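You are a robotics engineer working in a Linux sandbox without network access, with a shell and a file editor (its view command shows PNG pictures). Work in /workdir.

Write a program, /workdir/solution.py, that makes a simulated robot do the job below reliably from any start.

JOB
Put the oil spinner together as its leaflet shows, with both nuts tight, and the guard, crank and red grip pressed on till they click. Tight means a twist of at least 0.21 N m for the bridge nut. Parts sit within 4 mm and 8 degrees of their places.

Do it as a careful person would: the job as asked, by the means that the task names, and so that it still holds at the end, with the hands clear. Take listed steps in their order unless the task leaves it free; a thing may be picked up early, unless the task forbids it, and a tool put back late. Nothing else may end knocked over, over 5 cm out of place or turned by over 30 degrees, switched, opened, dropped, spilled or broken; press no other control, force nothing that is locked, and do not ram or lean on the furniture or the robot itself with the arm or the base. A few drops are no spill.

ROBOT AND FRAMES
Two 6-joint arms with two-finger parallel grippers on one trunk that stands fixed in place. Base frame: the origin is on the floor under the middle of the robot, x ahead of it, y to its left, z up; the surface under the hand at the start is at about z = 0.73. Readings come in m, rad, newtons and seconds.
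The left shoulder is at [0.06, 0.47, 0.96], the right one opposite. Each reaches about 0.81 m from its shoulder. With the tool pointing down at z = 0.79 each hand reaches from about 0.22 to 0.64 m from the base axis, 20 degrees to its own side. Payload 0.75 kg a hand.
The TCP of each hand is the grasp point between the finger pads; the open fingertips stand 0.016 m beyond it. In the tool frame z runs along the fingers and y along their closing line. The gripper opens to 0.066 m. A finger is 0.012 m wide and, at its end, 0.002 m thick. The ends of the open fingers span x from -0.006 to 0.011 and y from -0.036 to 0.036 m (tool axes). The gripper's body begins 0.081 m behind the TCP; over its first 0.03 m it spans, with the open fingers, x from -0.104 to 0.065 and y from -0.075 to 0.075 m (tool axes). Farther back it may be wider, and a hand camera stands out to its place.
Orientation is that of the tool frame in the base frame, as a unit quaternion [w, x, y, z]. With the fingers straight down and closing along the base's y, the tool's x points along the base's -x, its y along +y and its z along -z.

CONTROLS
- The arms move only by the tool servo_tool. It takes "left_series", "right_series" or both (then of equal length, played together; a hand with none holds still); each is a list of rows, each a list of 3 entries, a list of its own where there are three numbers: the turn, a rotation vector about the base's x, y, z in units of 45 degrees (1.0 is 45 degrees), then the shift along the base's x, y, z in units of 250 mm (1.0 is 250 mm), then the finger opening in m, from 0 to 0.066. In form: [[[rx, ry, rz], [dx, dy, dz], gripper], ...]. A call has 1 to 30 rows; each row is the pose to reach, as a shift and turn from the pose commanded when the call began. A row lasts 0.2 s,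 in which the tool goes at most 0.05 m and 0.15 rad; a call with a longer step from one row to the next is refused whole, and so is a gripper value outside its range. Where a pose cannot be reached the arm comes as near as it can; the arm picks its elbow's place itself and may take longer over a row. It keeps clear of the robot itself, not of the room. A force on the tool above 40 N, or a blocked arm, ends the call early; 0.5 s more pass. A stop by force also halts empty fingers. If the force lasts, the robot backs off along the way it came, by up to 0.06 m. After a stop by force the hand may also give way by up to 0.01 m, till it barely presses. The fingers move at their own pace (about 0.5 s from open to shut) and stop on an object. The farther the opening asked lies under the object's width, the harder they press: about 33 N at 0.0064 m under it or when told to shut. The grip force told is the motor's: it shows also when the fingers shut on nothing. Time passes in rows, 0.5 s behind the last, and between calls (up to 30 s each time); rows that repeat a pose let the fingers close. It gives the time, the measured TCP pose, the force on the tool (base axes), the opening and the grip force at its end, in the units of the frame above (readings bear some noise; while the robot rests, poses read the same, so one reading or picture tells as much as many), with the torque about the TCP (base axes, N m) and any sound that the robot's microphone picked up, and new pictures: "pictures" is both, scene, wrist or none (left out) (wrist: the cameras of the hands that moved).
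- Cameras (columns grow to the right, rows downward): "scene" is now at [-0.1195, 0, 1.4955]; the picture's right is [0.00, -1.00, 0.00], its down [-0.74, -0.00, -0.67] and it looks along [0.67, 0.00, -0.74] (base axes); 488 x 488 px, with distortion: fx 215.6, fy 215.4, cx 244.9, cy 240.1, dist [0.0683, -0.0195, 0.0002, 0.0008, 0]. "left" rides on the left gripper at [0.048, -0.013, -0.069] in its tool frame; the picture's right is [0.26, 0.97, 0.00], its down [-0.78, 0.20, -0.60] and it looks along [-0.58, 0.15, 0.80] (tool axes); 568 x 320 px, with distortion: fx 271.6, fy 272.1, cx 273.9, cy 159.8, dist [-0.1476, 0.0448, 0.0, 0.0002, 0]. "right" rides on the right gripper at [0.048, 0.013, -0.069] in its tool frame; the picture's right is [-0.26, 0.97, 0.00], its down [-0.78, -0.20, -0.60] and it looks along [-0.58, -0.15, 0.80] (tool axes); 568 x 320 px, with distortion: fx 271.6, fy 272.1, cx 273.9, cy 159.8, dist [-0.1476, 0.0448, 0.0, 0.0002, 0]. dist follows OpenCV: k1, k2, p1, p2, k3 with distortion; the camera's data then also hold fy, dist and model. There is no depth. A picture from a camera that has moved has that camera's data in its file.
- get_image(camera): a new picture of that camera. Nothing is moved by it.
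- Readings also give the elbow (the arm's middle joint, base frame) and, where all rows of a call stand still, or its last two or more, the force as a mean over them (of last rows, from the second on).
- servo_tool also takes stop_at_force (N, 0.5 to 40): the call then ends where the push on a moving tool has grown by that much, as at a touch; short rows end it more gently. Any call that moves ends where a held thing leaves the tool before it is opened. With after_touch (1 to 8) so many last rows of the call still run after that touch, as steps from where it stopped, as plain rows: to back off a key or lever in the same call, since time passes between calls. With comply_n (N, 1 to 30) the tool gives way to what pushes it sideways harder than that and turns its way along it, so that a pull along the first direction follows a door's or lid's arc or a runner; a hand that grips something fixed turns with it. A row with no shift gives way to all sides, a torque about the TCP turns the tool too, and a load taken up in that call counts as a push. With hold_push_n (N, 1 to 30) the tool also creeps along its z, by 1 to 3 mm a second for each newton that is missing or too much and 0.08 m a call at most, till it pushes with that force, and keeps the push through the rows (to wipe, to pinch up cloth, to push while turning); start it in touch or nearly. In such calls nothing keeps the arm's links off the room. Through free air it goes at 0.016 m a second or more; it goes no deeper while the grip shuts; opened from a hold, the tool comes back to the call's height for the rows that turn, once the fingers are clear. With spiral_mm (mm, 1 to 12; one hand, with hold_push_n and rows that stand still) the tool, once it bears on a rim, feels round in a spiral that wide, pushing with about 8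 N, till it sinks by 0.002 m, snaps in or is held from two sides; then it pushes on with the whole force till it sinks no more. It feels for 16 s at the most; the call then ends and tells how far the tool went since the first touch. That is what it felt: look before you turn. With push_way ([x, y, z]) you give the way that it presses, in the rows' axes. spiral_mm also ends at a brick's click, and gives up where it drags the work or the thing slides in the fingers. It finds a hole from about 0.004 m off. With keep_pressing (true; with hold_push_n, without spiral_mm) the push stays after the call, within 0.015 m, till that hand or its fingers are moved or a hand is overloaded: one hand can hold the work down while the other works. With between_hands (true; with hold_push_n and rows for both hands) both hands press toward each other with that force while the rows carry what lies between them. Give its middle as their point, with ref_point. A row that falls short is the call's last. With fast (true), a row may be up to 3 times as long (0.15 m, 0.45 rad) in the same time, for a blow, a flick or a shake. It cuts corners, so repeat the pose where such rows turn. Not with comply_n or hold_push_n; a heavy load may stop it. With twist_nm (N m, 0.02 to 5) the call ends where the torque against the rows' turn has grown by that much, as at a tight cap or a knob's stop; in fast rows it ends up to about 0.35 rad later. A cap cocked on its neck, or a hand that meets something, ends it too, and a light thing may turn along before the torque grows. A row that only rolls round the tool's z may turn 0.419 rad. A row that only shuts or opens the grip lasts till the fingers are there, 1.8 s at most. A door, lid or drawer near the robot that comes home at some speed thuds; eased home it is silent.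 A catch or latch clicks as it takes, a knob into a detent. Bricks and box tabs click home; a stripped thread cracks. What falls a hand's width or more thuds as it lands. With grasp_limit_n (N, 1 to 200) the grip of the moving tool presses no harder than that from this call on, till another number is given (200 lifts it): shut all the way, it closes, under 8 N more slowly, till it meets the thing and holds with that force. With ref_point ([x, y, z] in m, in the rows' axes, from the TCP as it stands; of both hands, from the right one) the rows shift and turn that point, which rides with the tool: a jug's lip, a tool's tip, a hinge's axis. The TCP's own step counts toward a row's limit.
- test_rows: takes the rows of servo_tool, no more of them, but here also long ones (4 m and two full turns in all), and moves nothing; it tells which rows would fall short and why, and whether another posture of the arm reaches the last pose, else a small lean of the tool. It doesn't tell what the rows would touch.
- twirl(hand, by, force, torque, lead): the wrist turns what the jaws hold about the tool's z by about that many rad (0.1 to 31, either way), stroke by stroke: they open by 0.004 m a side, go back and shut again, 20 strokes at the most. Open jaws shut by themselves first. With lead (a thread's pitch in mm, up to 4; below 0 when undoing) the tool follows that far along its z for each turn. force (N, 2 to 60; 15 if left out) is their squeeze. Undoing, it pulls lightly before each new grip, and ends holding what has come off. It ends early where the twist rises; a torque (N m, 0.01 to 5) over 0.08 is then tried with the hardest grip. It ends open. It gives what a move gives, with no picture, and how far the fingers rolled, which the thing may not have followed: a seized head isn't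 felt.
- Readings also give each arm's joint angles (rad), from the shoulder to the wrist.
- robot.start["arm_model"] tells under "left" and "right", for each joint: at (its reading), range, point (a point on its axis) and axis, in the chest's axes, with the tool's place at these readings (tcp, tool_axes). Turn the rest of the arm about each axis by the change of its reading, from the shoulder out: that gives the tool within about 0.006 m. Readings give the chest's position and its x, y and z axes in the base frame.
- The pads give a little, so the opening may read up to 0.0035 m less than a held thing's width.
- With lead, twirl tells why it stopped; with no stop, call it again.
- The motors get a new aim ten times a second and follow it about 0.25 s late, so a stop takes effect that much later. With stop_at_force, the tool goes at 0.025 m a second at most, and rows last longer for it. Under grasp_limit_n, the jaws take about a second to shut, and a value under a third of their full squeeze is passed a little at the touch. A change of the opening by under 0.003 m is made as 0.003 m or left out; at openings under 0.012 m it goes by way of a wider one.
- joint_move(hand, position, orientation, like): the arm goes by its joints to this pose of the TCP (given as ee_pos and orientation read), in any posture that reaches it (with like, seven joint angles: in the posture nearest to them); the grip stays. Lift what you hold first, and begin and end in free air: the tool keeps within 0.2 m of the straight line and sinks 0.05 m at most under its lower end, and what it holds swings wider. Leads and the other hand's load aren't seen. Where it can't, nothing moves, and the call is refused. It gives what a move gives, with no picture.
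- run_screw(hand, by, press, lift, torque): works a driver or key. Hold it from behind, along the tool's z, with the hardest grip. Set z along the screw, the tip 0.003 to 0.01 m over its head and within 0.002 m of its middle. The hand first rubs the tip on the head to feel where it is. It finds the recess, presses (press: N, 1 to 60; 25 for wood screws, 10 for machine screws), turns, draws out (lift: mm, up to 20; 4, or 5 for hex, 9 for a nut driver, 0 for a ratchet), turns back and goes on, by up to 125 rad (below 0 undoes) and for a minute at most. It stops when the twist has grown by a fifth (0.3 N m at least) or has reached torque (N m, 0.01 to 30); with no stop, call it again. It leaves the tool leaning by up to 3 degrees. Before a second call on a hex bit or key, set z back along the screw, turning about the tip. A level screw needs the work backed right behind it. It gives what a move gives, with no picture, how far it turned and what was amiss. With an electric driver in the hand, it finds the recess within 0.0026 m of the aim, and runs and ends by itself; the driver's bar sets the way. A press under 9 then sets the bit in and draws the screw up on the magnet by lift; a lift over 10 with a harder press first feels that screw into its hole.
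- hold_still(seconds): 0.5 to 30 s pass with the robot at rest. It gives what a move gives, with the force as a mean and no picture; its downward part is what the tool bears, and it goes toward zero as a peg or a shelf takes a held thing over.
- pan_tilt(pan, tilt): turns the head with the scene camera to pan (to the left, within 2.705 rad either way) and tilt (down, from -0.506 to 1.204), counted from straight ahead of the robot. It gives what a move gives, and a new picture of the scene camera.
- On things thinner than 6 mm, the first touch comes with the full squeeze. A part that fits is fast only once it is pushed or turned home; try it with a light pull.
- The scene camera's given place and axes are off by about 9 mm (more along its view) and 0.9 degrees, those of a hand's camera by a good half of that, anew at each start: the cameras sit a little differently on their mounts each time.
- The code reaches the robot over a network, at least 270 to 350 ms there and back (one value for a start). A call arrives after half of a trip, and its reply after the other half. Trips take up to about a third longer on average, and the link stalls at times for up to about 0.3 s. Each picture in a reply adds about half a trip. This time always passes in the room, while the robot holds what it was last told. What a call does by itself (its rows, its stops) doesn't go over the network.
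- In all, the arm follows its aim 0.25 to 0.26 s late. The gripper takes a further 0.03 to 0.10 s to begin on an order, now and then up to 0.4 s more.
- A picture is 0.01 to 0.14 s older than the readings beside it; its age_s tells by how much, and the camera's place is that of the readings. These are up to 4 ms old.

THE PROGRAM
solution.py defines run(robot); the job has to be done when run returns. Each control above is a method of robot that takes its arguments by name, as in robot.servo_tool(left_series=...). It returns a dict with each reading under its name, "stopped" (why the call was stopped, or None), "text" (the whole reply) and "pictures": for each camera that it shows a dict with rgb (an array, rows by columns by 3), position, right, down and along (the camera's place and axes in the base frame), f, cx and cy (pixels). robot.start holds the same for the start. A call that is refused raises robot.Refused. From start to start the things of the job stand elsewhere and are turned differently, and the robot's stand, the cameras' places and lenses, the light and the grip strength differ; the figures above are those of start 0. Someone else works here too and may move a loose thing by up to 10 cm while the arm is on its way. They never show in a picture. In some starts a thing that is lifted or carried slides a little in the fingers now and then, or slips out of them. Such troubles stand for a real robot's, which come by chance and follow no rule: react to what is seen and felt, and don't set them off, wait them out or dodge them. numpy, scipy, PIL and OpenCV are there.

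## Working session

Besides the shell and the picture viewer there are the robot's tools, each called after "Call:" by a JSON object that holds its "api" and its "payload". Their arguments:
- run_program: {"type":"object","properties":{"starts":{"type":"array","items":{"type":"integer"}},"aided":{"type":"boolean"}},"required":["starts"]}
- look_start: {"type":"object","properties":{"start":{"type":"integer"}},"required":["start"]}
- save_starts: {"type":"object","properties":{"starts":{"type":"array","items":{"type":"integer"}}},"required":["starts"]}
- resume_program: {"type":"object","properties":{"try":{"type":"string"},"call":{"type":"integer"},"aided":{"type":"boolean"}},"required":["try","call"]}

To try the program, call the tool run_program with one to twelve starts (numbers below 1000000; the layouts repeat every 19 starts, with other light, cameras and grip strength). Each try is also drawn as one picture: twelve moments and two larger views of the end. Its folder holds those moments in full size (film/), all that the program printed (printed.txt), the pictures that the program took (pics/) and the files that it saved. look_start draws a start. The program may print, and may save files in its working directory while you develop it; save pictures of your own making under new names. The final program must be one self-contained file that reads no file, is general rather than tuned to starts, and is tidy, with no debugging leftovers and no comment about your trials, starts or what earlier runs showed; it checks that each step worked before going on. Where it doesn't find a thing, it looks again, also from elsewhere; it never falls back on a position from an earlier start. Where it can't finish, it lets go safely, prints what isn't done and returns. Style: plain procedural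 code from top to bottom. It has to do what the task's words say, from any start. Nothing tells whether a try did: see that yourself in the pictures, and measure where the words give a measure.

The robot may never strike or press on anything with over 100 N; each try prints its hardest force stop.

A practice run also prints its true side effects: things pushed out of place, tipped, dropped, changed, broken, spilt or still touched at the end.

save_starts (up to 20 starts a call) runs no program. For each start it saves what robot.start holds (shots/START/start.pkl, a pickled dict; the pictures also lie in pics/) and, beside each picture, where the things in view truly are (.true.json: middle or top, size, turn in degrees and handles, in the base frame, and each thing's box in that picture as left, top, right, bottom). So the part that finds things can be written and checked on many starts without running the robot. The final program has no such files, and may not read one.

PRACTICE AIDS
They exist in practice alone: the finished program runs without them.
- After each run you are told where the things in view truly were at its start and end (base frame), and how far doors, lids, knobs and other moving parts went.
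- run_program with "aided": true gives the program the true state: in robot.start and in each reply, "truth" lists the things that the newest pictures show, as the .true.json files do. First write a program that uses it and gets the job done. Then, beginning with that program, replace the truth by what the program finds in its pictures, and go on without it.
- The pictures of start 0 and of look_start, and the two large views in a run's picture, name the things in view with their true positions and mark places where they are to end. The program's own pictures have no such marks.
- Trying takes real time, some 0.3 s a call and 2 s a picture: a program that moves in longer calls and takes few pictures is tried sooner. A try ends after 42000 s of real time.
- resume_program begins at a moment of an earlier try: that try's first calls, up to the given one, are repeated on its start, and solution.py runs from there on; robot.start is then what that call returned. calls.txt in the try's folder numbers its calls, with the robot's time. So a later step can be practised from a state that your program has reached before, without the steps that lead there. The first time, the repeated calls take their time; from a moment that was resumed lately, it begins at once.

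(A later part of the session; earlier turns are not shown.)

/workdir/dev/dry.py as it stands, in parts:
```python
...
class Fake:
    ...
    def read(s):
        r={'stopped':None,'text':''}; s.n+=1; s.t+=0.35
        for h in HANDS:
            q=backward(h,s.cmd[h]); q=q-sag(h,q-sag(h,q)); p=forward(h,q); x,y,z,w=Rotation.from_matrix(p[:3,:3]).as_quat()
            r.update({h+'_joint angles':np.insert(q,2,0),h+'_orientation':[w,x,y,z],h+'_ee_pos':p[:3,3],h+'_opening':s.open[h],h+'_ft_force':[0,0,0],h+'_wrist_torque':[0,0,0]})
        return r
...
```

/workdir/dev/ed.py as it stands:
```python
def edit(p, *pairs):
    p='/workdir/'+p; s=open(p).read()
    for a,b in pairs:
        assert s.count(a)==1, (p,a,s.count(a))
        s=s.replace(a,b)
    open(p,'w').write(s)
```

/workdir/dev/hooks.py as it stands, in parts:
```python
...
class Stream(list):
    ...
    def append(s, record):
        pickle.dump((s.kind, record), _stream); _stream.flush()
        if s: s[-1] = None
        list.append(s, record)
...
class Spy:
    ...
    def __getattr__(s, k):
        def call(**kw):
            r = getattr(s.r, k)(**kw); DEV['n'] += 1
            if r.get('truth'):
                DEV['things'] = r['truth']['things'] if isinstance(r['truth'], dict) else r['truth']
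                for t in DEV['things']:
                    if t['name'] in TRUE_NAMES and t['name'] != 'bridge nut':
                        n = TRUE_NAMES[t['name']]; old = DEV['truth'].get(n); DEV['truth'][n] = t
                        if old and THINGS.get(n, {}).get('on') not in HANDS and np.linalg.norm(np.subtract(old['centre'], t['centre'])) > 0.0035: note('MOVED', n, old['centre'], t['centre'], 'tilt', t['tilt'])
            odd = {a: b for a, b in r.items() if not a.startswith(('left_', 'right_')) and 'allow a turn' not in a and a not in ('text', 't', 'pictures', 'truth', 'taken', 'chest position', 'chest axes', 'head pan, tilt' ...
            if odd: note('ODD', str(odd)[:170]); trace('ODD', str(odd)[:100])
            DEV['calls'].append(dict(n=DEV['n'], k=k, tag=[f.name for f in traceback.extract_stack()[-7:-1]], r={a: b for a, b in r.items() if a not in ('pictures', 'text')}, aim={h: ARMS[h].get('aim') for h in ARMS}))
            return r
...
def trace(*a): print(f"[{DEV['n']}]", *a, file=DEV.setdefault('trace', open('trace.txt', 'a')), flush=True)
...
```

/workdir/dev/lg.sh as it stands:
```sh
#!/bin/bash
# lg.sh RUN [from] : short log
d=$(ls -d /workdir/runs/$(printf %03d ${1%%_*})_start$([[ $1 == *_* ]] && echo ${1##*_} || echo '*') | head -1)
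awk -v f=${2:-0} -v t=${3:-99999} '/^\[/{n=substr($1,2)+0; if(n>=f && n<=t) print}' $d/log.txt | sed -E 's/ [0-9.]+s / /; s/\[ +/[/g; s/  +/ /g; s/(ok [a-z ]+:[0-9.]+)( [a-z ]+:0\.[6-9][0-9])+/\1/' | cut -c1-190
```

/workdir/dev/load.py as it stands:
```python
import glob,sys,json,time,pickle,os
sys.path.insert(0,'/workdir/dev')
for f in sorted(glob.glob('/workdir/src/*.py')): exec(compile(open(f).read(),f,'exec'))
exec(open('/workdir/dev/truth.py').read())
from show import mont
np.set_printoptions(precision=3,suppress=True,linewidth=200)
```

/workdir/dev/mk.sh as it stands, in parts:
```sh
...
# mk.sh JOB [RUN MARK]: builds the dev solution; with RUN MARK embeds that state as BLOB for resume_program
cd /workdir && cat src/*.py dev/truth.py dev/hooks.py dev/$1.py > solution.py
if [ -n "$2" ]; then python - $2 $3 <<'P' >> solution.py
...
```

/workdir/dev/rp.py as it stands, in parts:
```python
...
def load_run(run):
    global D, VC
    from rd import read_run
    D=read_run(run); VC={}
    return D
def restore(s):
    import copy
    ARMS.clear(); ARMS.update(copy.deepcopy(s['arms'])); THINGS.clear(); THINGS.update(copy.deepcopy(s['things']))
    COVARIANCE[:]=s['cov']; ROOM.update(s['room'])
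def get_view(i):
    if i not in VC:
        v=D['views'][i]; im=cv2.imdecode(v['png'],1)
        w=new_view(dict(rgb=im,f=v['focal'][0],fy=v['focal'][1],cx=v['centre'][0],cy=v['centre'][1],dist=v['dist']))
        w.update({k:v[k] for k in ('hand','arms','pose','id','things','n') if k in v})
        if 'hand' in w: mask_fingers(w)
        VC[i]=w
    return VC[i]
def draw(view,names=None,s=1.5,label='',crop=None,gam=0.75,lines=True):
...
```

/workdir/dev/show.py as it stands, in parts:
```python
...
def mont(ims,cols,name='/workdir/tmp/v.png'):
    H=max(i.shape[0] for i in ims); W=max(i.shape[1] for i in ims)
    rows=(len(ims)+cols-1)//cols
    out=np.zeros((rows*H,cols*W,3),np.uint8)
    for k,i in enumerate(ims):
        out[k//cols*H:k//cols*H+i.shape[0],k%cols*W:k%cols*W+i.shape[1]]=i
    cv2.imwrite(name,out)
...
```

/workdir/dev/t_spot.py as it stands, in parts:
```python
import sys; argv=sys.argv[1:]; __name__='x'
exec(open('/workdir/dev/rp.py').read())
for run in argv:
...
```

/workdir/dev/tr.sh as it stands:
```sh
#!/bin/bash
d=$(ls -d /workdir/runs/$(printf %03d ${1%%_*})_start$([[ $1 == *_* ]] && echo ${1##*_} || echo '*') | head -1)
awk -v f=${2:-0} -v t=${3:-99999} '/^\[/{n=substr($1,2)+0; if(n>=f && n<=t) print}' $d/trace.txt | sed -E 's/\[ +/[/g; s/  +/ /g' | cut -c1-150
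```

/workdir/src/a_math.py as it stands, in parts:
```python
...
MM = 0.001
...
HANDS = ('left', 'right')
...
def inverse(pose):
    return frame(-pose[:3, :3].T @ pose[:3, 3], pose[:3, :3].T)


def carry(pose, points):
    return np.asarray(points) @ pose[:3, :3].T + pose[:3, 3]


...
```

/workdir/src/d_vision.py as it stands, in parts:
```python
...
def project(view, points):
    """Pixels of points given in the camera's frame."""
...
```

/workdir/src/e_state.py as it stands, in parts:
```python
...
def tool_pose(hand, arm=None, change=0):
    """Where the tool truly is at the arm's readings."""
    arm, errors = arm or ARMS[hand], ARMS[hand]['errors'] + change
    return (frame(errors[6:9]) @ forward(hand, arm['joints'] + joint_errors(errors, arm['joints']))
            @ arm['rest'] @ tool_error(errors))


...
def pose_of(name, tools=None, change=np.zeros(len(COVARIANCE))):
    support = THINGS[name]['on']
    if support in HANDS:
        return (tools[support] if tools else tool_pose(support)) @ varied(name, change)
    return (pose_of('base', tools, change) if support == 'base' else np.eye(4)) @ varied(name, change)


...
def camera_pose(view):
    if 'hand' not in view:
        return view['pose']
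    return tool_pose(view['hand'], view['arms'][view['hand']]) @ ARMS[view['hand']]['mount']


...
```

Call:
{"api": "run_program", "payload": {"starts": [38,40,42,43,45,50,53,49], "aided": true}}

```text
start 38: the program ran to its end; ended at 1724 s after 1013 calls; force stops 0; side effects: none; picture: runs/028_start38/film.png
truly, at the start (base frame, m): drip cup middle [0.434, 0.447, 0.751], turned 114.0 degrees; oil pan middle [0.273, 0.248, 0.752], turned 180.0 degrees; thrust bush middle [0.32, 0.446, 0.745], turned 177.0 degrees; spin basket middle [0.239, -0.172, 0.797], turned -167.0 degrees; spinner lid middle [0.443, -0.195, 0.75], turned -90.0 degrees; bridge bar middle [0.238, 0.02, 0.744], turned -90.0 degrees; top bearing middle [0.497, 0.422, 0.748], turned -14.0 degrees; splash guard middle [0.438, 0.265, 0.771], turned 81.0 degrees; bridge nut middle [0.248, -0.305, 0.745], turned -90.0 degrees; bridge nut middle [0.299, -0.417, 0.742], turned -20.0 degrees; crank middle [0.317, -0.289, 0.752], turned 147.0 degrees; crank grip middle [0.517, -0.345, 0.749], turned 26.0 degrees; spinner base middle [0.409, 0.02, 0.827], turned -90.0 degrees; beige work board middle [0.358, 0.02, 0.738], turned -90.0 degrees; spinner leaflet middle [0.662, 0.054, 0.863], turned -91.0 degrees
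truly, at the end (base frame, m): drip cup middle [0.336, 0.021, 0.763], turned 116.0 degrees; oil pan middle [0.42, 0.021, 0.796], turned -88.0 degrees; spin basket middle [0.433, 0.022, 0.869], turned 130.0 degrees; spinner lid middle [0.444, -0.196, 0.75], turned -90.0 degrees; bridge bar middle [0.239, 0.019, 0.744], turned -90.0 degrees; top bearing middle [0.498, 0.421, 0.748], turned -14.0 degrees; splash guard middle [0.433, 0.022, 0.835], turned 32.0 degrees; bridge nut middle [0.249, -0.306, 0.745], turned -90.0 degrees; bridge nut middle [0.3, -0.419, 0.741], turned -27.0 degrees; crank middle [0.318, -0.29, 0.752], turned 147.0 degrees; crank grip middle [0.343, -0.135, 0.754], turned 123.0 degrees; bag spout middle [0.478, -0.505, 0.763], turned -90.0 degrees; spacer sleeve middle [0.533, -0.575, 0.797], turned -90.0 degrees; ring arm middle [0.453, -0.703, 0.738], turned 0.0 degrees
pan: the left arm stopped short: stopped in row 5 (left hand): the arm was blocked; the commanded pose is now the measured one; looking again
pan: the pan sticks; looking again
pan: the pan sticks; looking again
giving up: the guard does not go home
not done: guard, lid, bridge, right nut, left nut, bearing, crank, grip

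start 40: the program ran to its end; ended at 1483 s after 682 calls; force stops 0; side effects: none; picture: runs/028_start40/film.png
truly, at the start (base frame, m): drip cup middle [0.587, 0.353, 0.751], turned -96.0 degrees; oil pan middle [0.423, 0.248, 0.752], turned 180.0 degrees; thrust bush middle [0.646, 0.369, 0.745], turned -15.0 degrees; spin basket middle [0.418, -0.185, 0.797], turned -90.0 degrees; spinner lid middle [0.568, -0.188, 0.75], turned 12.0 degrees; bridge bar middle [0.388, 0.02, 0.744], turned -90.0 degrees; top bearing middle [0.517, 0.384, 0.748], turned 73.0 degrees; splash guard middle [0.596, 0.226, 0.771], turned -81.0 degrees; bridge nut middle [0.448, -0.277, 0.745], turned 41.0 degrees; bridge nut middle [0.374, -0.367, 0.745], turned -90.0 degrees; crank middle [0.513, -0.366, 0.752], turned 71.0 degrees; crank grip middle [0.586, -0.299, 0.749], turned 144.0 degrees; beige work board middle [0.508, 0.02, 0.738], turned -90.0 degrees; spinner base middle [0.559, 0.02, 0.827], turned -90.0 degrees
truly, at the end (base frame, m): drip cup middle [0.493, 0.011, 0.763], turned -97.0 degrees; oil pan middle [0.576, 0.016, 0.796], turned -86.0 degrees; spin basket middle [0.589, 0.017, 0.869], turned 175.0 degrees; spinner lid middle [0.589, 0.018, 0.874], turned -35.0 degrees; bridge bar middle [0.589, 0.017, 0.896], turned -87.0 degrees; top bearing middle [0.517, 0.384, 0.748], turned 73.0 degrees; splash guard middle [0.589, 0.017, 0.835], turned -136.0 degrees; bridge nut middle [0.448, -0.277, 0.745], turned 41.0 degrees; bridge nut middle [0.655, -0.123, 0.745], turned 75.0 degrees; crank middle [0.513, -0.366, 0.752], turned 71.0 degrees; crank grip middle [0.512, 0.3, 0.754], turned 58.0 degrees; bag spout middle [0.628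, -0.505, 0.763], turned -90.0 degrees
right nut: the right arm stopped short: stopped in row 19 (right hand): the held thing left the tool; the commanded pose is now the measured one; looking again
right nut: no hand has room to take the right nut; looking again
right nut: no hand has room to take the right nut; looking again
right nut: no hand has room to take the right nut; looking again
right nut: no hand has room to take the right nut; looking again
right nut: no hand has room to take the right nut; looking again
right nut: no hand has room to take the right nut; looking again
giving up: the right nut does not go home
not done: right nut, left nut, bearing, crank, grip

start 42: the program ran to its end; ended at 3097 s after 1508 calls; force stops 1, the hardest at 40 N; side effects: none; picture: runs/028_start42/film.png
truly, at the start (base frame, m): drip cup middle [0.566, 0.304, 0.751], turned 61.0 degrees; oil pan middle [0.323, 0.198, 0.752], turned 180.0 degrees; thrust bush middle [0.286, 0.362, 0.745], turned 84.0 degrees; spin basket middle [0.318, -0.235, 0.797], turned -90.0 degrees; spinner lid middle [0.479, -0.276, 0.75], turned 178.0 degrees; bridge bar middle [0.288, -0.03, 0.744], turned -90.0 degrees; top bearing middle [0.385, 0.316, 0.748], turned 63.0 degrees; splash guard middle [0.493, 0.195, 0.771], turned -90.0 degrees; bridge nut middle [0.314, -0.326, 0.745], turned 39.0 degrees; bridge nut middle [0.285, -0.467, 0.742], turned 42.0 degrees; crank middle [0.411, -0.404, 0.752], turned 26.0 degrees; crank grip middle [0.528, -0.52, 0.741], turned 57.0 degrees; spinner base middle [0.458, -0.03, 0.827], turned -90.0 degrees; beige work board middle [0.408, -0.03, 0.738], turned -90.0 degrees; spinner leaflet middle [0.711, 0.038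, 0.863], turned -96.0 degrees
truly, at the end (base frame, m): drip cup middle [0.388, -0.037, 0.763], turned 64.0 degrees; oil pan middle [0.472, -0.032, 0.796], turned -87.0 degrees; spin basket middle [0.485, -0.03, 0.869], turned -35.0 degrees; spinner lid middle [0.485, -0.031, 0.874], turned -121.0 degrees; bridge bar middle [0.485, -0.031, 0.896], turned -86.0 degrees; top bearing middle [0.36, 0.191, 0.748], turned -6.0 degrees; splash guard middle [0.485, -0.031, 0.835], turned -169.0 degrees; bridge nut middle [0.491, -0.118, 0.909], turned 130.0 degrees; bridge nut middle [0.479, 0.057, 0.909], turned -67.0 degrees; crank middle [0.317, -0.394, 0.752], turned 43.0 degrees; crank grip middle [0.416, -0.182, 0.754], turned -85.0 degrees; bag spout middle [0.528, -0.554, 0.763], turned -90.0 degrees; spacer sleeve middle [0.583, -0.625, 0.797], turned -90.0 degrees
cup: the cup does not go on; looking again
lid: the right arm stopped short: stopped in row 2 (right hand): the force on the tool passed its limit at 40 N (the readings are from after the stop); the commanded pose is now the measured one; looking again
left nut: the left nut does not go on; looking again
bearing: the bearing does not go on; looking again
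bearing: the bearing sticks; looking again
bearing: the bearing is not where it was; looking again
bearing: the bearing does not go on; looking again
bearing: the bearing sticks; looking again
bearing: the bearing is not where it was; looking again
bearing: the bearing is not where it was; looking again
bearing: the bearing is not where it was; looking again
giving up: the bearing does not go home
not done: bearing, crank, grip

start 43: the program ran to its end; ended at 2666 s after 1316 calls; force stops 0; side effects: none; picture: runs/028_start43/film.png
truly, at the start (base frame, m): drip cup middle [0.53, 0.394, 0.75], turned 54.0 degrees; oil pan middle [0.273, 0.198, 0.752], turned 180.0 degrees; thrust bush middle [0.296, 0.407, 0.742], turned -139.0 degrees; spin basket middle [0.268, -0.235, 0.797], turned -90.0 degrees; spinner lid middle [0.443, -0.245, 0.75], turned -90.0 degrees; bridge bar middle [0.238, -0.03, 0.744], turned -90.0 degrees; top bearing middle [0.297, 0.322, 0.748], turned 39.0 degrees; splash guard middle [0.443, 0.195, 0.771], turned -90.0 degrees; bridge nut middle [0.28, -0.412, 0.745], turned 2.0 degrees; bridge nut middle [0.288, -0.467, 0.742], turned -29.0 degrees; crank middle [0.364, -0.384, 0.752], turned -123.0 degrees; crank grip middle [0.349, -0.453, 0.749], turned -114.0 degrees; spinner base middle [0.409, -0.03, 0.827], turned -90.0 degrees; beige work board middle [0.358, -0.03, 0.738], turned -90.0 degrees; spinner leaflet middle [0.658, -0.076, 0.863], turned -85.0 degrees
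truly, at the end (base frame, m): drip cup middle [0.323, -0.023, 0.763], turned 30.0 degrees; oil pan middle [0.407, -0.02, 0.796], turned -89.0 degrees; spin basket middle [0.419, -0.02, 0.869], turned -39.0 degrees; spinner lid middle [0.419, -0.02, 0.874], turned -17.0 degrees; bridge bar middle [0.419, -0.02, 0.896], turned -89.0 degrees; top bearing middle [0.42, -0.022, 0.932], turned -70.0 degrees; splash guard middle [0.42, -0.02, 0.835], turned -31.0 degrees; bridge nut middle [0.422, -0.108, 0.909], turned 69.0 degrees; bridge nut middle [0.417, 0.068, 0.909], turned 98.0 degrees; crank middle [0.364, -0.384, 0.752], turned -123.0 degrees; crank grip middle [0.35, -0.178, 0.754], turned 159.0 degrees; spinner base middle [0.395, -0.02, 0.827], turned -88.0 degrees; beige work board middle [0.358, -0.03, 0.738], turned -90.0 degrees; spinner leaflet middle [0.658, -0.076, 0.863], turned -85.0 degrees; bag spout middle [0.478, -0.555, 0.763], turned -90.0 degrees; spacer sleeve middle [0.533, -0.625, 0.797], turned -90.0 degrees
pan: the pan is not to be seen at the base; looking again
bush: the bush is not to be seen at the base; looking again
bridge: the right arm stopped short: out of reach; looking again
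bridge: the right arm stopped short: out of reach; looking again
bridge: the right arm stopped short: out of reach; looking again
bridge: the right arm stopped short: out of reach; looking again
bridge: the right arm stopped short: out of reach; looking again
left nut: the left nut is not to be seen at the base; looking again
bearing: the bearing does not go on; looking again
bearing: the bearing does not go on; looking again
bearing: the left hand has no free way; looking again
bearing: the left hand has no free way; looking again
bearing: the left hand has no free way; looking again
bearing: the left hand has no free way; looking again
bearing: the left hand has no free way; looking again
bearing: the left hand has no free way; looking again
bearing: the left hand has no free way; looking again
bearing: the left hand has no free way; looking again
bearing: the left hand has no free way; looking again
bearing: the left hand has no free way; looking again
bearing: the left hand has no free way; looking again
giving up: the left hand has no free way
while leaving off: the left hand has no free way
not done: bearing, crank, grip

start 45: the program ran to its end; ended at 1698 s after 832 calls; force stops 0; side effects: none; picture: runs/028_start45/film.png
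truly, at the start (base frame, m): drip cup middle [0.57, 0.49, 0.751], turned 96.0 degrees; oil pan middle [0.423, 0.348, 0.752], turned 180.0 degrees; thrust bush middle [0.519, 0.504, 0.745], turned -142.0 degrees; spin basket middle [0.418, -0.085, 0.797], turned -90.0 degrees; spinner lid middle [0.603, -0.082, 0.75], turned 87.0 degrees; bridge bar middle [0.378, 0.091, 0.744], turned -92.0 degrees; top bearing middle [0.37, 0.492, 0.748], turned 110.0 degrees; splash guard middle [0.593, 0.345, 0.771], turned -90.0 degrees; bridge nut middle [0.423, -0.202, 0.745], turned 93.0 degrees; bridge nut middle [0.411, -0.318, 0.742], turned 74.0 degrees; crank middle [0.502, -0.263, 0.752], turned 140.0 degrees; crank grip middle [0.634, -0.274, 0.749], turned -90.0 degrees; beige work board middle [0.508, 0.12, 0.738], turned -90.0 degrees; spinner base middle [0.559, 0.12, 0.827], turned -90.0 degrees
truly, at the end (base frame, m): drip cup middle [0.487, 0.12, 0.763], turned 88.0 degrees; oil pan middle [0.57, 0.119, 0.796], turned -90.0 degrees; spin basket middle [0.584, 0.119, 0.869], turned -63.0 degrees; spinner lid middle [0.584, 0.119, 0.874], turned 168.0 degrees; bridge bar middle [0.583, 0.12, 0.896], turned -90.0 degrees; top bearing middle [0.37, 0.492, 0.748], turned 110.0 degrees; splash guard middle [0.583, 0.119, 0.835], turned -63.0 degrees; bridge nut middle [0.392, -0.013, 0.745], turned 92.0 degrees; bridge nut middle [0.411, -0.319, 0.741], turned 73.0 degrees; crank middle [0.502, -0.263, 0.752], turned 140.0 degrees; crank grip middle [0.371, 0.237, 0.754], turned -66.0 degrees
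lid: the right arm stopped short: stopped in row 8 (right hand): the held thing left the tool; the commanded pose is now the measured one; looking again
right nut: the right nut did not come along; looking again
right nut: the right nut did not come along; looking again
right nut: the right nut did not come along; looking again
right nut: the right nut did not come along; looking again
right nut: the right nut did not come along; looking again
right nut: the right nut did not come along; looking again
right nut: the right nut did not come along; looking again
giving up: the right nut did not come along
not done: right nut, left nut, bearing, crank, grip

start 50: the program ran to its end; ended at 1522 s after 737 calls; force stops 0; side effects: none; picture: runs/028_start50/film.png
truly, at the start (base frame, m): drip cup middle [0.614, 0.414, 0.751], turned 95.0 degrees; oil pan middle [0.423, 0.248, 0.752], turned -180.0 degrees; thrust bush middle [0.614, 0.36, 0.745], turned 167.0 degrees; spin basket middle [0.418, -0.185, 0.797], turned -90.0 degrees; spinner lid middle [0.593, -0.195, 0.75], turned -90.0 degrees; bridge bar middle [0.358, 0.01, 0.744], turned -94.0 degrees; top bearing middle [0.426, 0.462, 0.743], turned -10.0 degrees; splash guard middle [0.593, 0.245, 0.771], turned -90.0 degrees; bridge nut middle [0.473, -0.287, 0.745], turned 100.0 degrees; bridge nut middle [0.478, -0.404, 0.745], turned 6.0 degrees; crank middle [0.501, -0.34, 0.752], turned -90.0 degrees; crank grip middle [0.639, -0.403, 0.749], turned -72.0 degrees; beige work board middle [0.508, 0.02, 0.738], turned -90.0 degrees; spinner base middle [0.559, 0.02, 0.827], turned -90.0 degrees
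truly, at the end (base frame, m): drip cup middle [0.487, 0.019, 0.763], turned 74.0 degrees; oil pan middle [0.57, 0.019, 0.796], turned -89.0 degrees; spin basket middle [0.583, 0.019, 0.869], turned 12.0 degrees; spinner lid middle [0.582, 0.019, 0.874], turned -121.0 degrees; bridge bar middle [0.583, 0.019, 0.896], turned -90.0 degrees; top bearing middle [0.426, 0.462, 0.743], turned -10.0 degrees; splash guard middle [0.583, 0.019, 0.835], turned -162.0 degrees; bridge nut middle [0.473, -0.287, 0.745], turned 100.0 degrees; bridge nut middle [0.582, -0.069, 0.917], turned -71.0 degrees; crank middle [0.501, -0.34, 0.752], turned -90.0 degrees; crank grip middle [0.42, 0.012, 0.754], turned -166.0 degrees; spinner base middle [0.558, 0.019, 0.827], turned -90.0 degrees; beige work board middle [0.508, 0.02, 0.738], turned -90.0 degrees; spinner leaflet middle [0.817, -0.03, 0.863], turned -94.0 degrees; bag spout middle [0.628, -0.505, 0.763], turned -90.0 degrees
grip: the grip did not stay where it was put; looking again
bush: the bush is not where it was; looking again
bush: the bush is not to be seen at the base; looking again
bush: the bush sticks; looking again
right nut: the right nut did not come along; looking again
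right nut: the right arm stopped short: stopped in row 5 (right hand): the arm was blocked; the commanded pose is now the measured one; looking again
right nut: the right nut sticks; looking again
right nut: the right nut sticks; looking again
right nut: the right nut sticks; looking again
right nut: the right nut sticks; looking again
right nut: the right nut sticks; looking again
right nut: the right nut sticks; looking again
right nut: the right nut sticks; looking again
right nut: the right nut sticks; looking again
right nut: the right nut sticks; looking again
right nut: the right nut sticks; looking again
right nut: the right nut sticks; looking again
giving up: the right nut sticks
not done: right nut, left nut, bearing, crank, grip

start 53: the program ran to its end; ended at 1337 s after 641 calls; force stops 0; side effects: none; picture: runs/028_start53/film.png
truly, at the start (base frame, m): drip cup middle [0.31, 0.331, 0.751], turned -70.0 degrees; oil pan middle [0.373, 0.198, 0.752], turned -180.0 degrees; thrust bush middle [0.436, 0.31, 0.745], turned -134.0 degrees; spin basket middle [0.368, -0.235, 0.797], turned -90.0 degrees; spinner lid middle [0.549, -0.264, 0.75], turned -171.0 degrees; bridge bar middle [0.338, -0.03, 0.744], turned -90.0 degrees; top bearing middle [0.444, 0.443, 0.74], turned -171.0 degrees; splash guard middle [0.543, 0.195, 0.771], turned -90.0 degrees; bridge nut middle [0.373, -0.335, 0.745], turned 23.0 degrees; bridge nut middle [0.391, -0.444, 0.745], turned 36.0 degrees; crank middle [0.485, -0.388, 0.752], turned 92.0 degrees; crank grip middle [0.485, -0.554, 0.741], turned -89.0 degrees; beige work board middle [0.458, -0.03, 0.738], turned -90.0 degrees; spinner base middle [0.509, -0.03, 0.827], turned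 -90.0 degrees
truly, at the end (base frame, m): drip cup middle [0.436, -0.03, 0.763], turned 10.0 degrees; oil pan middle [0.521, -0.03, 0.796], turned -89.0 degrees; spin basket middle [0.533, -0.03, 0.869], turned -39.0 degrees; spinner lid middle [0.533, -0.029, 0.874], turned -111.0 degrees; bridge bar middle [0.338, -0.03, 0.744], turned -90.0 degrees; top bearing middle [0.444, 0.443, 0.74], turned -171.0 degrees; splash guard middle [0.534, -0.03, 0.835], turned -159.0 degrees; bridge nut middle [0.373, -0.335, 0.745], turned 23.0 degrees; bridge nut middle [0.391, -0.444, 0.745], turned 36.0 degrees; crank middle [0.556, -0.413, 0.752], turned 91.0 degrees; crank grip middle [0.469, -0.187, 0.754], turned 53.0 degrees; bag spout middle [0.578, -0.555, 0.763], turned -90.0 degrees; spacer sleeve middle [0.633, -0.625, 0.797], turned -90.0 degrees
bridge: the bridge is not where it was; looking again
bridge: the bridge is not where it was; looking again
bridge: the bridge is not where it was; looking again
bridge: the bridge is not where it was; looking again
bridge: the bridge is not where it was; looking again
bridge: the bridge is not where it was; looking again
bridge: the bridge is not where it was; looking again
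giving up: the bridge does not go home
not done: bridge, right nut, left nut, bearing, crank, grip

start 49: the program ran to its end; ended at 1747 s after 825 calls; force stops 1, the hardest at 40 N; side effects: none; picture: runs/028_start49/film.png
truly, at the start (base frame, m): drip cup middle [0.516, 0.512, 0.748], turned 78.0 degrees; oil pan middle [0.323, 0.298, 0.752], turned 180.0 degrees; thrust bush middle [0.348, 0.463, 0.745], turned 51.0 degrees; spin basket middle [0.318, -0.135, 0.797], turned -90.0 degrees; spinner lid middle [0.505, -0.165, 0.75], turned 3.0 degrees; bridge bar middle [0.288, 0.07, 0.744], turned -90.0 degrees; top bearing middle [0.398, 0.415, 0.748], turned 92.0 degrees; splash guard middle [0.493, 0.295, 0.771], turned -90.0 degrees; bridge nut middle [0.298, -0.272, 0.745], turned 176.0 degrees; bridge nut middle [0.381, -0.367, 0.742], turned -147.0 degrees; crank middle [0.38, -0.288, 0.752], turned 12.0 degrees; crank grip middle [0.566, -0.295, 0.749], turned 176.0 degrees; spinner base middle [0.459, 0.07, 0.827], turned -90.0 degrees; beige work board middle [0.408, 0.07, 0.738], turned -90.0 degrees; spinner leaflet middle [0.699, 0.017, 0.863], turned -93.0 degrees
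truly, at the end (base frame, m): drip cup middle [0.391, 0.064, 0.763], turned -19.0 degrees; oil pan middle [0.474, 0.069, 0.796], turned -88.0 degrees; spin basket middle [0.487, 0.07, 0.869], turned -56.0 degrees; spinner lid middle [0.487, 0.07, 0.874], turned -53.0 degrees; bridge bar middle [0.487, 0.069, 0.896], turned -87.0 degrees; top bearing middle [0.398, 0.415, 0.748], turned 92.0 degrees; splash guard middle [0.487, 0.069, 0.835], turned -125.0 degrees; bridge nut middle [0.488, -0.013, 0.917], turned 123.0 degrees; bridge nut middle [0.381, -0.368, 0.741], turned -149.0 degrees; crank middle [0.38, -0.288, 0.752], turned 12.0 degrees; crank grip middle [0.422, -0.089, 0.754], turned -80.0 degrees; spinner leaflet middle [0.699, 0.017, 0.863], turned -93.0 degrees; bag spout middle [0.528, -0.455, 0.763], turned -90.0 degrees; spinner base middle [0.462, 0.068, 0.827], turned -87.0 degrees; beige work board middle [0.408, 0.07, 0.738], turned -90.0 degrees; spill dish middle [0.688, -0.485, 0.743], turned -90.0 degrees
pan: the left arm stopped short: stopped in row 4 (left hand): the force on the tool passed its limit at 40 N (the readings are from after the stop); the commanded pose is now the measured one; looking again
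pan: the pan sticks; looking again
right nut: the right arm stopped short: stopped in row 30 (right hand): the held thing left the tool; the commanded pose is now the measured one; looking again
right nut: the right nut is not to be seen; looking again
File "solution.py", line 1243, in spot
    scores = maximum_filter(scores.reshape(len(scores), len(yaws), len(xs) * side, -1), (1, 1, 2, 2))
                            ~~~~~~~~~~~~~~^^^^^^^^^^^^^^^^^^^^^^^^^^^^^^^^^^^^^^^^^^^^
ValueError: cannot reshape array of size 0 into shape (0,1,165,newaxis)
```

```bash
cd /workdir; for s in 38 40 42 43 45 50 53 49; do tail -1 runs/028_start$s/log.txt; done; dev/lg.sh 28_38 | awk '/install pan/{p=1} p' | cut -c1-165 | head -120
```

```text
[1013] real 3264s from 08:01:47 cpu 144s mem 302
[682] real 1913s from 08:01:37 cpu 160s mem 337
[1508] real 5096s from 08:01:37 cpu 285s mem 389
[1316] real 4809s from 08:01:37 cpu 213s mem 300
[832] real 1864s from 08:01:47 cpu 125s mem 301
[737] real 2097s from 08:01:47 cpu 143s mem 300
[641] real 1622s from 08:01:37 cpu 141s mem 394
[825] real 2365s from 08:01:47 cpu 164s mem 335
[187] mark10 >> install pan
[187] PLAN pan left seat | strain 0.3 az -131 slant 10 at [273.7 232.4 738.0] | strain 0.0 az -40 slant 10 at [432.2 16.3 782.0] 0.0s
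[187] mark11 >> take pan
[192] obs78 l ok pan:0.68 x2=1 pan@table [274.9 245.7 752. ] tilt 0.1 yaw -89.5 | err [1.9 -2.3 -0. ] T0 Y-90
[194] obs79 l ok pan:0.75 x2=3 pan@table [275. 245.7 751.8] tilt 0.2 yaw -89.5 | err [2. -2.3 -0.2] T0 Y-90
[198] obs80 l ok pan:0.73 x2=1 pan@table [275.1 245.7 751.8] tilt 0.2 yaw -89.5 | err [2.1 -2.3 -0.2] T0 Y-90
[203] obs81 l ok pan:0.76 x2=0 pan@left [275.4 245.4 780.8] tilt 0.3 yaw -89.7 | err [2.4 -2.6 -0.2] T0 Y-90
[203] mark12 >> put_on pan
[203] mark13 >> bring_over pan
[209] obs82 lr ok pan:0.83 x2=4 pan@left [419.1 17.1 876.6] tilt 0.4 yaw -0.4 | err [-1.9 -3.9 -0.4] T1 Y0
[209] mark14 >> slide_on pan
[213] obs83 lr ok pan:0.84 x2=0 pan@left [417.9 16.8 870.3] tilt 0.4 yaw -0.4 | err [-2.1 -4.2 0.3] T0 Y0
[226] obs84 lr ok pan:0.79 x2=4 pan@left [418.2 16.3 813.8] tilt 1.3 yaw 0.3 | err [-1.8 -2.7 -0.2] T1 Y3
[234] obs85 lr ok pan:0.80 x2=3 pan@left [419.2 15.4 806.3] tilt 5.3 yaw 0.9 | err [-1.8 -2.6 -0.7] T6 Y4
[242] ODD {'stopped': 'stopped in row 5 (left hand): the arm was blocked; the commanded pose is now the measured one', 'stops so far': 1, 'stopped in row 5 (left han
[242] PRINT pan: the left arm stopped short: stopped in row 5 (left hand): the arm was blocked; the commanded pose is now the measured one; looking again
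[242] mark15 >> recover pan
[243] ODD {'stops so far': 1}
[244] ODD {'stops so far': 1}
[245] ODD {'stops so far': 1}
[245] PRINT pan: the pan sticks; looking again
[245] mark16 >> recover pan
[246] ODD {'stops so far': 1}
[247] ODD {'stops so far': 1}
[248] ODD {'stops so far': 1}
[249] ODD {'stops so far': 1}
[250] ODD {'stops so far': 1}
[250] PRINT pan: the pan sticks; looking again
[250] mark17 >> recover pan
[251] ODD {'stops so far': 1}
[252] ODD {'stops so far': 1}
[253] ODD {'stops so far': 1}
[254] ODD {'stops so far': 1}
[255] ODD {'stops so far': 1}
[256] ODD {'stops so far': 1}
[257] ODD {'stops so far': 1}
[258] ODD {'stops so far': 1}
[259] ODD {'stops so far': 1}
[260] ODD {'stops so far': 1}
[261] ODD {'stops so far': 1}
[262] ODD {'stops so far': 1}
[263] ODD {'stops so far': 1}
[264] ODD {'stops so far': 1}
[265] ODD {'stops so far': 1}
[266] ODD {'stops so far': 1}
[267] ODD {'stops so far': 1}
[268] ODD {'stops so far': 1}
[269] ODD {'stops so far': 1}
[270] ODD {'stops so far': 1}
[271] ODD {'stops so far': 1}
[272] ODD {'stops so far': 1}
[272] mark18 >> put_down pan
[273] ODD {'stops so far': 1}
[274] ODD {'stops so far': 1}
[275] obs86 l ok pan:0.76 x2=0 pan@left [268.8 218.4 778.1] tilt 0.6 yaw -90.2 | err [2.8 -1.6 -0.9] T1 Y-86
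[276] ODD {'stops so far': 1}
[277] ODD {'stops so far': 1}
[277] mark19 >> let_go pan
[278] ODD {'stops so far': 1}
[279] MOVED pan [0.266, 0.222, 0.762] [0.266, 0.222, 0.752] tilt 0
[279] ODD {'stops so far': 1}
[280] ODD {'stops so far': 1}
[281] ODD {'stops so far': 1}
[282] obs87 l ok pan:0.78 x2=1 pan@table [268.4 219.7 751.9] tilt 0.1 yaw -89.9 | err [2.4 -2.3 -0.1] T0 Y-86
[282] PLAN pan left seat | strain 0.3 az -130 slant 10 at [268.4 206.7 737.9] | strain 0.0 az -40 slant 10 at [431.4 16.2 782.0] 0.0s
[282] mark20 >> take pan
[283] ODD {'stops so far': 1}
[284] ODD {'stops so far': 1}
[285] ODD {'stops so far': 1}
[286] ODD {'stops so far': 1}
[287] obs88 l ok pan:0.69 x2=0 pan@table [268. 219.7 751.9] tilt 0.2 yaw -88.7 | err [2. -2.3 -0.1] T0 Y-86
[288] ODD {'stops so far': 1}
[289] obs89 l ok pan:0.79 x2=1 pan@table [268. 219.7 751.8] tilt 0.2 yaw -88.7 | err [2. -2.3 -0.2] T0 Y-86
[290] ODD {'stops so far': 1}
[291] ODD {'stops so far': 1}
[292] ODD {'stops so far': 1}
[293] obs90 l ok pan:0.75 x2=0 pan@table [268. 219.7 751.8] tilt 0.2 yaw -88.7 | err [2. -2.3 -0.2] T0 Y-86
[294] ODD {'stops so far': 1}
[295] ODD {'stops so far': 1}
[296] ODD {'stops so far': 1}
[297] ODD {'stops so far': 1}
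[298] obs91 l ok pan:0.77 x2=0 pan@left [268.9 219.8 780.5] tilt 0.2 yaw -89.0 | err [1.9 -2.2 -0.5] T0 Y-86
[298] mark21 >> put_on pan
[298] mark22 >> bring_over pan
[299] ODD {'stops so far': 1}
[300] ODD {'stops so far': 1}
[301] ODD {'stops so far': 1}
[302] ODD {'stops so far': 1}
[304] obs92 lr ok pan:0.81 x2=10 pan@left [417.6 16.9 881.2] tilt 0.5 yaw 0.0 | err [-1.4 -3.1 0.2] T1 Y3
[304] mark23 >> slide_on pan
[305] ODD {'stops so far': 1}
[306] ODD {'stops so far': 1}
[308] obs93 lr ok pan:0.80 x2=1 pan@left [417. 18.5 867.9] tilt 0.2 yaw 0.5 | err [-2. -3.5 -0.1] T0 Y4
[309] ODD {'stops so far': 1}
[310] ODD {'stops so far': 1}
[311] ODD {'stops so far': 1}
[312] ODD {'stops so far': 1}
[313] ODD {'stops so far': 1}
[314] ODD {'stops so far': 1}
[315] ODD {'stops so far': 1}
[316] ODD {'stops so far': 1}
[317] ODD {'stops so far': 1}
[318] ODD {'stops so far': 1}
[319] ODD {'stops so far': 1}
[321] obs94 lr ok pan:0.80 x2=3 pan@left [416.6 19. 813.4] tilt 0.4 yaw 1.1 | err [-1.4 -3. -0.6] T0 Y4
[322] ODD {'stops so far': 1}
[323] ODD {'stops so far': 1}
[324] ODD {'stops so far': 1}
[325] ODD {'stops so far': 1}
[326] ODD {'stops so far': 1}
[327] ODD {'stops so far': 1}
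[329] obs95 lr ok pan:0.79 x2=6 pan@left [417.7 18.1 806.6] tilt 5.0 yaw 1.3 | err [-1.3 -2.9 -0.4] T6 Y5
[330] ODD {'stops so far': 1}
[331] ODD {'stops so far': 1}
[332] ODD {'stops so far': 1}
[334] obs96 lr ok pan:0.79 x2=5 pan@left [417.5 18.2 815.1] tilt 2.7 yaw 2.6 | err [-1.5 -3.8 -0.9] T3 Y4
[335] ODD {'stops so far': 1}
[336] ODD {'stops so far': 1}
[337] ODD {'stops so far': 1}
[338] ODD {'stops so far': 1}
```

```bash
cd /workdir && python - <<'E'
import sys; sys.path.insert(0,'dev')
from ed import edit
edit('dev/hooks.py',("'head pan, tilt')","'head pan, tilt', 'stops so far')"))
edit('dev/lg.sh',("$d/log.txt | sed","$d/log.txt | grep -vE \"ODD .'stops so far': [0-9]+.$\" | sed"))
edit('dev/tr.sh',("$d/trace.txt | sed","$d/trace.txt | grep -vE \"ODD .'stops so far': [0-9]+.$\" | sed"))
E
dev/tr.sh 28_38 209 250
```

```text
[209] >> slide_on pan
[210] l glide want [-0.8 -1.1 -5.5] miss [0.6 -0.1 1.9] 0.2d z=120.9 F [4.6 -6.0 -0.5] 
[211] l settle want [-0.6 0.1 -2.9] miss [-0.3 0.8 0.3] 0.4d z=118.3 F [6.2 -8.0 -2.0] 
[214] l settle want [0.4 -0.8 -2.7] miss [0.7 0.3 0.4] 0.1d z=115.9 F [6.4 -7.2 -1.1] 
[215] l settle want [-0.7 -0.3 -0.4] miss [-0.5 -0.2 -0.1] 0.1d z=115.4 F [4.4 -6.5 -3.0] 
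[216] l feed want [0.3 0.1 -3.0] miss [0.1 0.2 -2.8] 0.2d z=109.6 F [-2.0 3.9 -0.2] 
[217] l feed want [0.0 0.0 -4.0] miss [-0.1 -0.1 1.2] 0.3d z=106.8 F [-1.2 0.8 1.1] 
[218] l feed want [0.0 -0.0 -5.0] miss [0.5 0.4 -1.8] 0.2d z=100.0 F [-6.0 8.7 -1.6] 
[219] l feed want [-0.1 -0.1 -6.0] miss [-0.1 0.1 1.0] 0.4d z=95.0 F [1.3 -1.1 0.6] 
[220] l feed want [-0.0 -0.1 -7.0] miss [0.1 0.2 0.5] 0.3d z=88.5 F [1.8 -1.2 1.4] 
[221] l feed want [-0.0 -0.2 -7.0] miss [0.0 0.2 0.8] 0.2d z=82.3 F [0.7 -1.4 2.7] 
[222] l feed want [-0.0 -0.2 -7.0] miss [0.0 0.3 0.9] 0.2d z=76.2 F [1.3 -1.3 0.8] 
[223] l feed want [-0.1 -0.3 -7.0] miss [0.1 0.1 -0.4] 0.2d z=68.8 F [1.0 -1.1 0.8] 
[224] l feed want [-0.0 -0.1 -6.1] miss [-0.1 0.5 -0.3] 0.3d z=62.4 F [0.0 1.1 1.0] 
[227] l feed want [0.0 0.0 -3.0] miss [0.0 -0.1 -0.5] 0.2d z=58.5 F [-6.2 9.0 0.0] 
[228] l feed want [0.0 0.0 -4.0] miss [0.4 -0.4 -0.1] 0.2d z=54.4 F [-0.8 -0.6 2.3] 
[229] l feed want [-0.3 0.2 -5.0] miss [0.4 -0.3 4.4] 0.3d z=53.8 F [-4.8 5.6 7.0] 
[230] l feed want [-0.4 0.3 -2.0] miss [0.4 -0.3 2.0] 0.1d z=53.8 F [-6.3 8.4 5.1] push 3 pan[421, 18, 807]T6
[231] l feed want [-0.4 0.3 -2.0] miss [0.3 -0.2 2.0] 0.1d z=53.8 F [3.8 -3.9 11.5] push 6 pan[421, 18, 807]T6
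[232] l feed want [-0.3 0.2 -2.0] miss [0.3 -0.2 1.2] 0.3d z=53.0 F [-0.5 1.3 13.5] push 9 pan[421, 18, 807]T6
[235] l glide want [0.4 0.0 11.7] miss [-0.5 0.7 -11.9] 1.1d z=53.1 F [12.2 -15.8 -9.7] 
[236] l settle want [0.5 -0.7 10.9] miss [-1.8 2.7 -10.7] 1.6d z=53.3 F [5.6 -7.2 -15.0] 
[237] l settle want [1.8 -2.7 10.7] miss [-1.9 2.8 -10.5] 1.4d z=53.5 F [8.4 -11.3 -15.2] 
[238] l settle want [1.9 -2.8 10.5] miss [-1.9 2.7 -10.6] 1.2d z=53.4 F [16.9 -22.7 -12.1] 
[239] l settle want [1.9 -2.7 10.6] miss [-1.9 2.8 -10.4] 1.3d z=53.6 F [16.7 -21.6 -16.2] 
[240] l settle want [1.9 -2.8 10.4] miss [-2.1 2.7 -10.4] 1.4d z=53.6 F [18.9 -27.1 -17.5] 
[241] l settle want [2.1 -2.7 10.4] miss [-2.0 2.7 -10.4] 1.4d z=53.6 F [17.9 -24.7 -17.7] 
[242] ODD {'stopped': 'stopped in row 5 (left hand): the arm was blocked; the commanded pose is now the measur
[242] >> recover pan
[243] l feed want [0.0 0.0 3.0] miss [-0.1 -0.1 -3.0] 0.0d z=54.0 F [4.0 -4.3 -2.3] 
[244] l feed want [0.0 -0.0 2.0] miss [-0.0 0.1 -1.9] 0.2d z=54.1 F [-1.0 1.6 -9.1] push -3 pan[419, 21, 807]T6
[245] l feed want [0.0 -0.0 2.0] miss [-0.0 0.0 -1.9] 0.2d z=54.2 F [2.8 -2.6 -8.4] push -6 pan[419, 21, 808]T6
[245] >> recover pan
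[246] l feed want [0.0 0.0 3.0] miss [0.0 0.0 -3.0] 0.0d z=54.2 F [3.8 -3.9 -5.2] 
[247] l feed want [0.0 0.0 2.0] miss [0.4 -0.0 -0.8] 0.2d z=55.4 F [0.1 0.5 -4.8] push -3 pan[419, 21, 809]T6
[248] l feed want [0.0 -0.0 3.0] miss [-0.0 0.2 -3.0] 0.1d z=55.4 F [2.7 -4.6 -2.2] 
[249] l feed want [0.0 0.0 2.0] miss [-0.1 -0.1 -2.0] 0.2d z=55.4 F [-1.4 -0.1 -7.8] push -3 pan[419, 21, 809]T6
[250] l feed want [0.0 -0.0 2.0] miss [-0.0 0.1 -1.0] 0.7d z=56.4 F [5.0 -7.2 -5.0] push -6 pan[419, 21, 809]T5
[250] >> recover pan
```

```bash
cd /workdir && OMP_NUM_THREADS=1 python dev/rp.py 28_38 2 1.5 0 85 95
```

```text
(no output)
```

View /workdir/tmp/v.png

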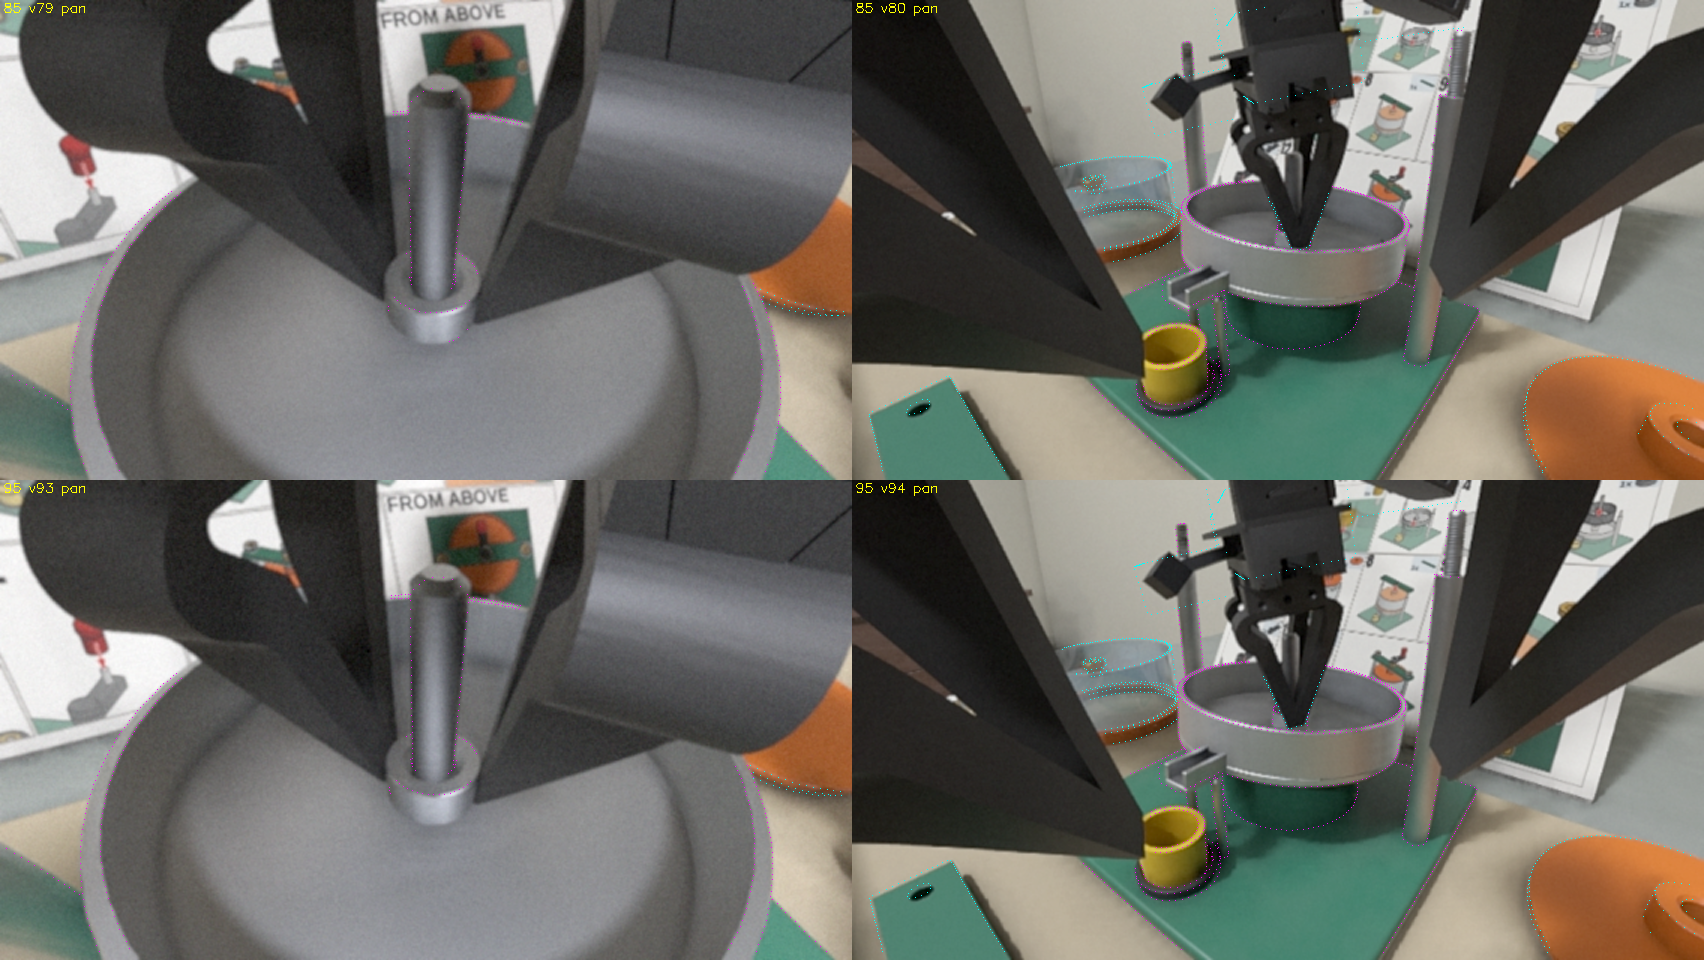

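```bash
cd /workdir && cat > dev/zoom.py <<'E'
# zoom.py RUN cols scale size thing x,y,z obs[:viewindex]...  (prefix b = before, r = raw)
import sys; A=sys.argv[1:]; __name__='z'
exec(open('/workdir/dev/rp.py').read())
ims=[]; s=float(A[2]); size=int(A[3]); pt=np.array(eval(A[5]))*MM; cur=None
for a in A[6:]:
    run=A[0]
    if '/' in a: run,a=a.split('/')
    if run!=cur: load_run(run); cur=run
    a,_,k=a.partition(':'); o=D['obs'][int(a.lstrip('br'))]; restore(o['before' if a[0]=='b' else 'after'])
    for i in (o['views'] if not k else [o['views'][int(k)]]):
        v=get_view(i); im=draw(v,[A[4]],s,'',0,lines=a[0]!='r')[::-1,::-1]
        tools={h:tool_pose(h,v['arms'][h]) for h in HANDS}
        c=project(v,carry(inverse(camera_pose(v))@pose_of(A[4],tools),pt))*s
        im=np.ascontiguousarray(cv2.getRectSubPix(np.ascontiguousarray(im),(size,size),tuple(np.round(c)+0.5*(size%2==0)))[::-1,::-1])
        cv2.putText(im,f'{run} {a} v{i}',(3,12),0,0.45,(0,255,255),1); ims.append(im)
mont(ims,int(A[1]))
E
OMP_NUM_THREADS=1 python dev/zoom.py 28_38 4 5 400 pan -80,0,4 83:1 84:1 r84:1 r85:1 78 87 88 r88
```

```text
(no output)
```

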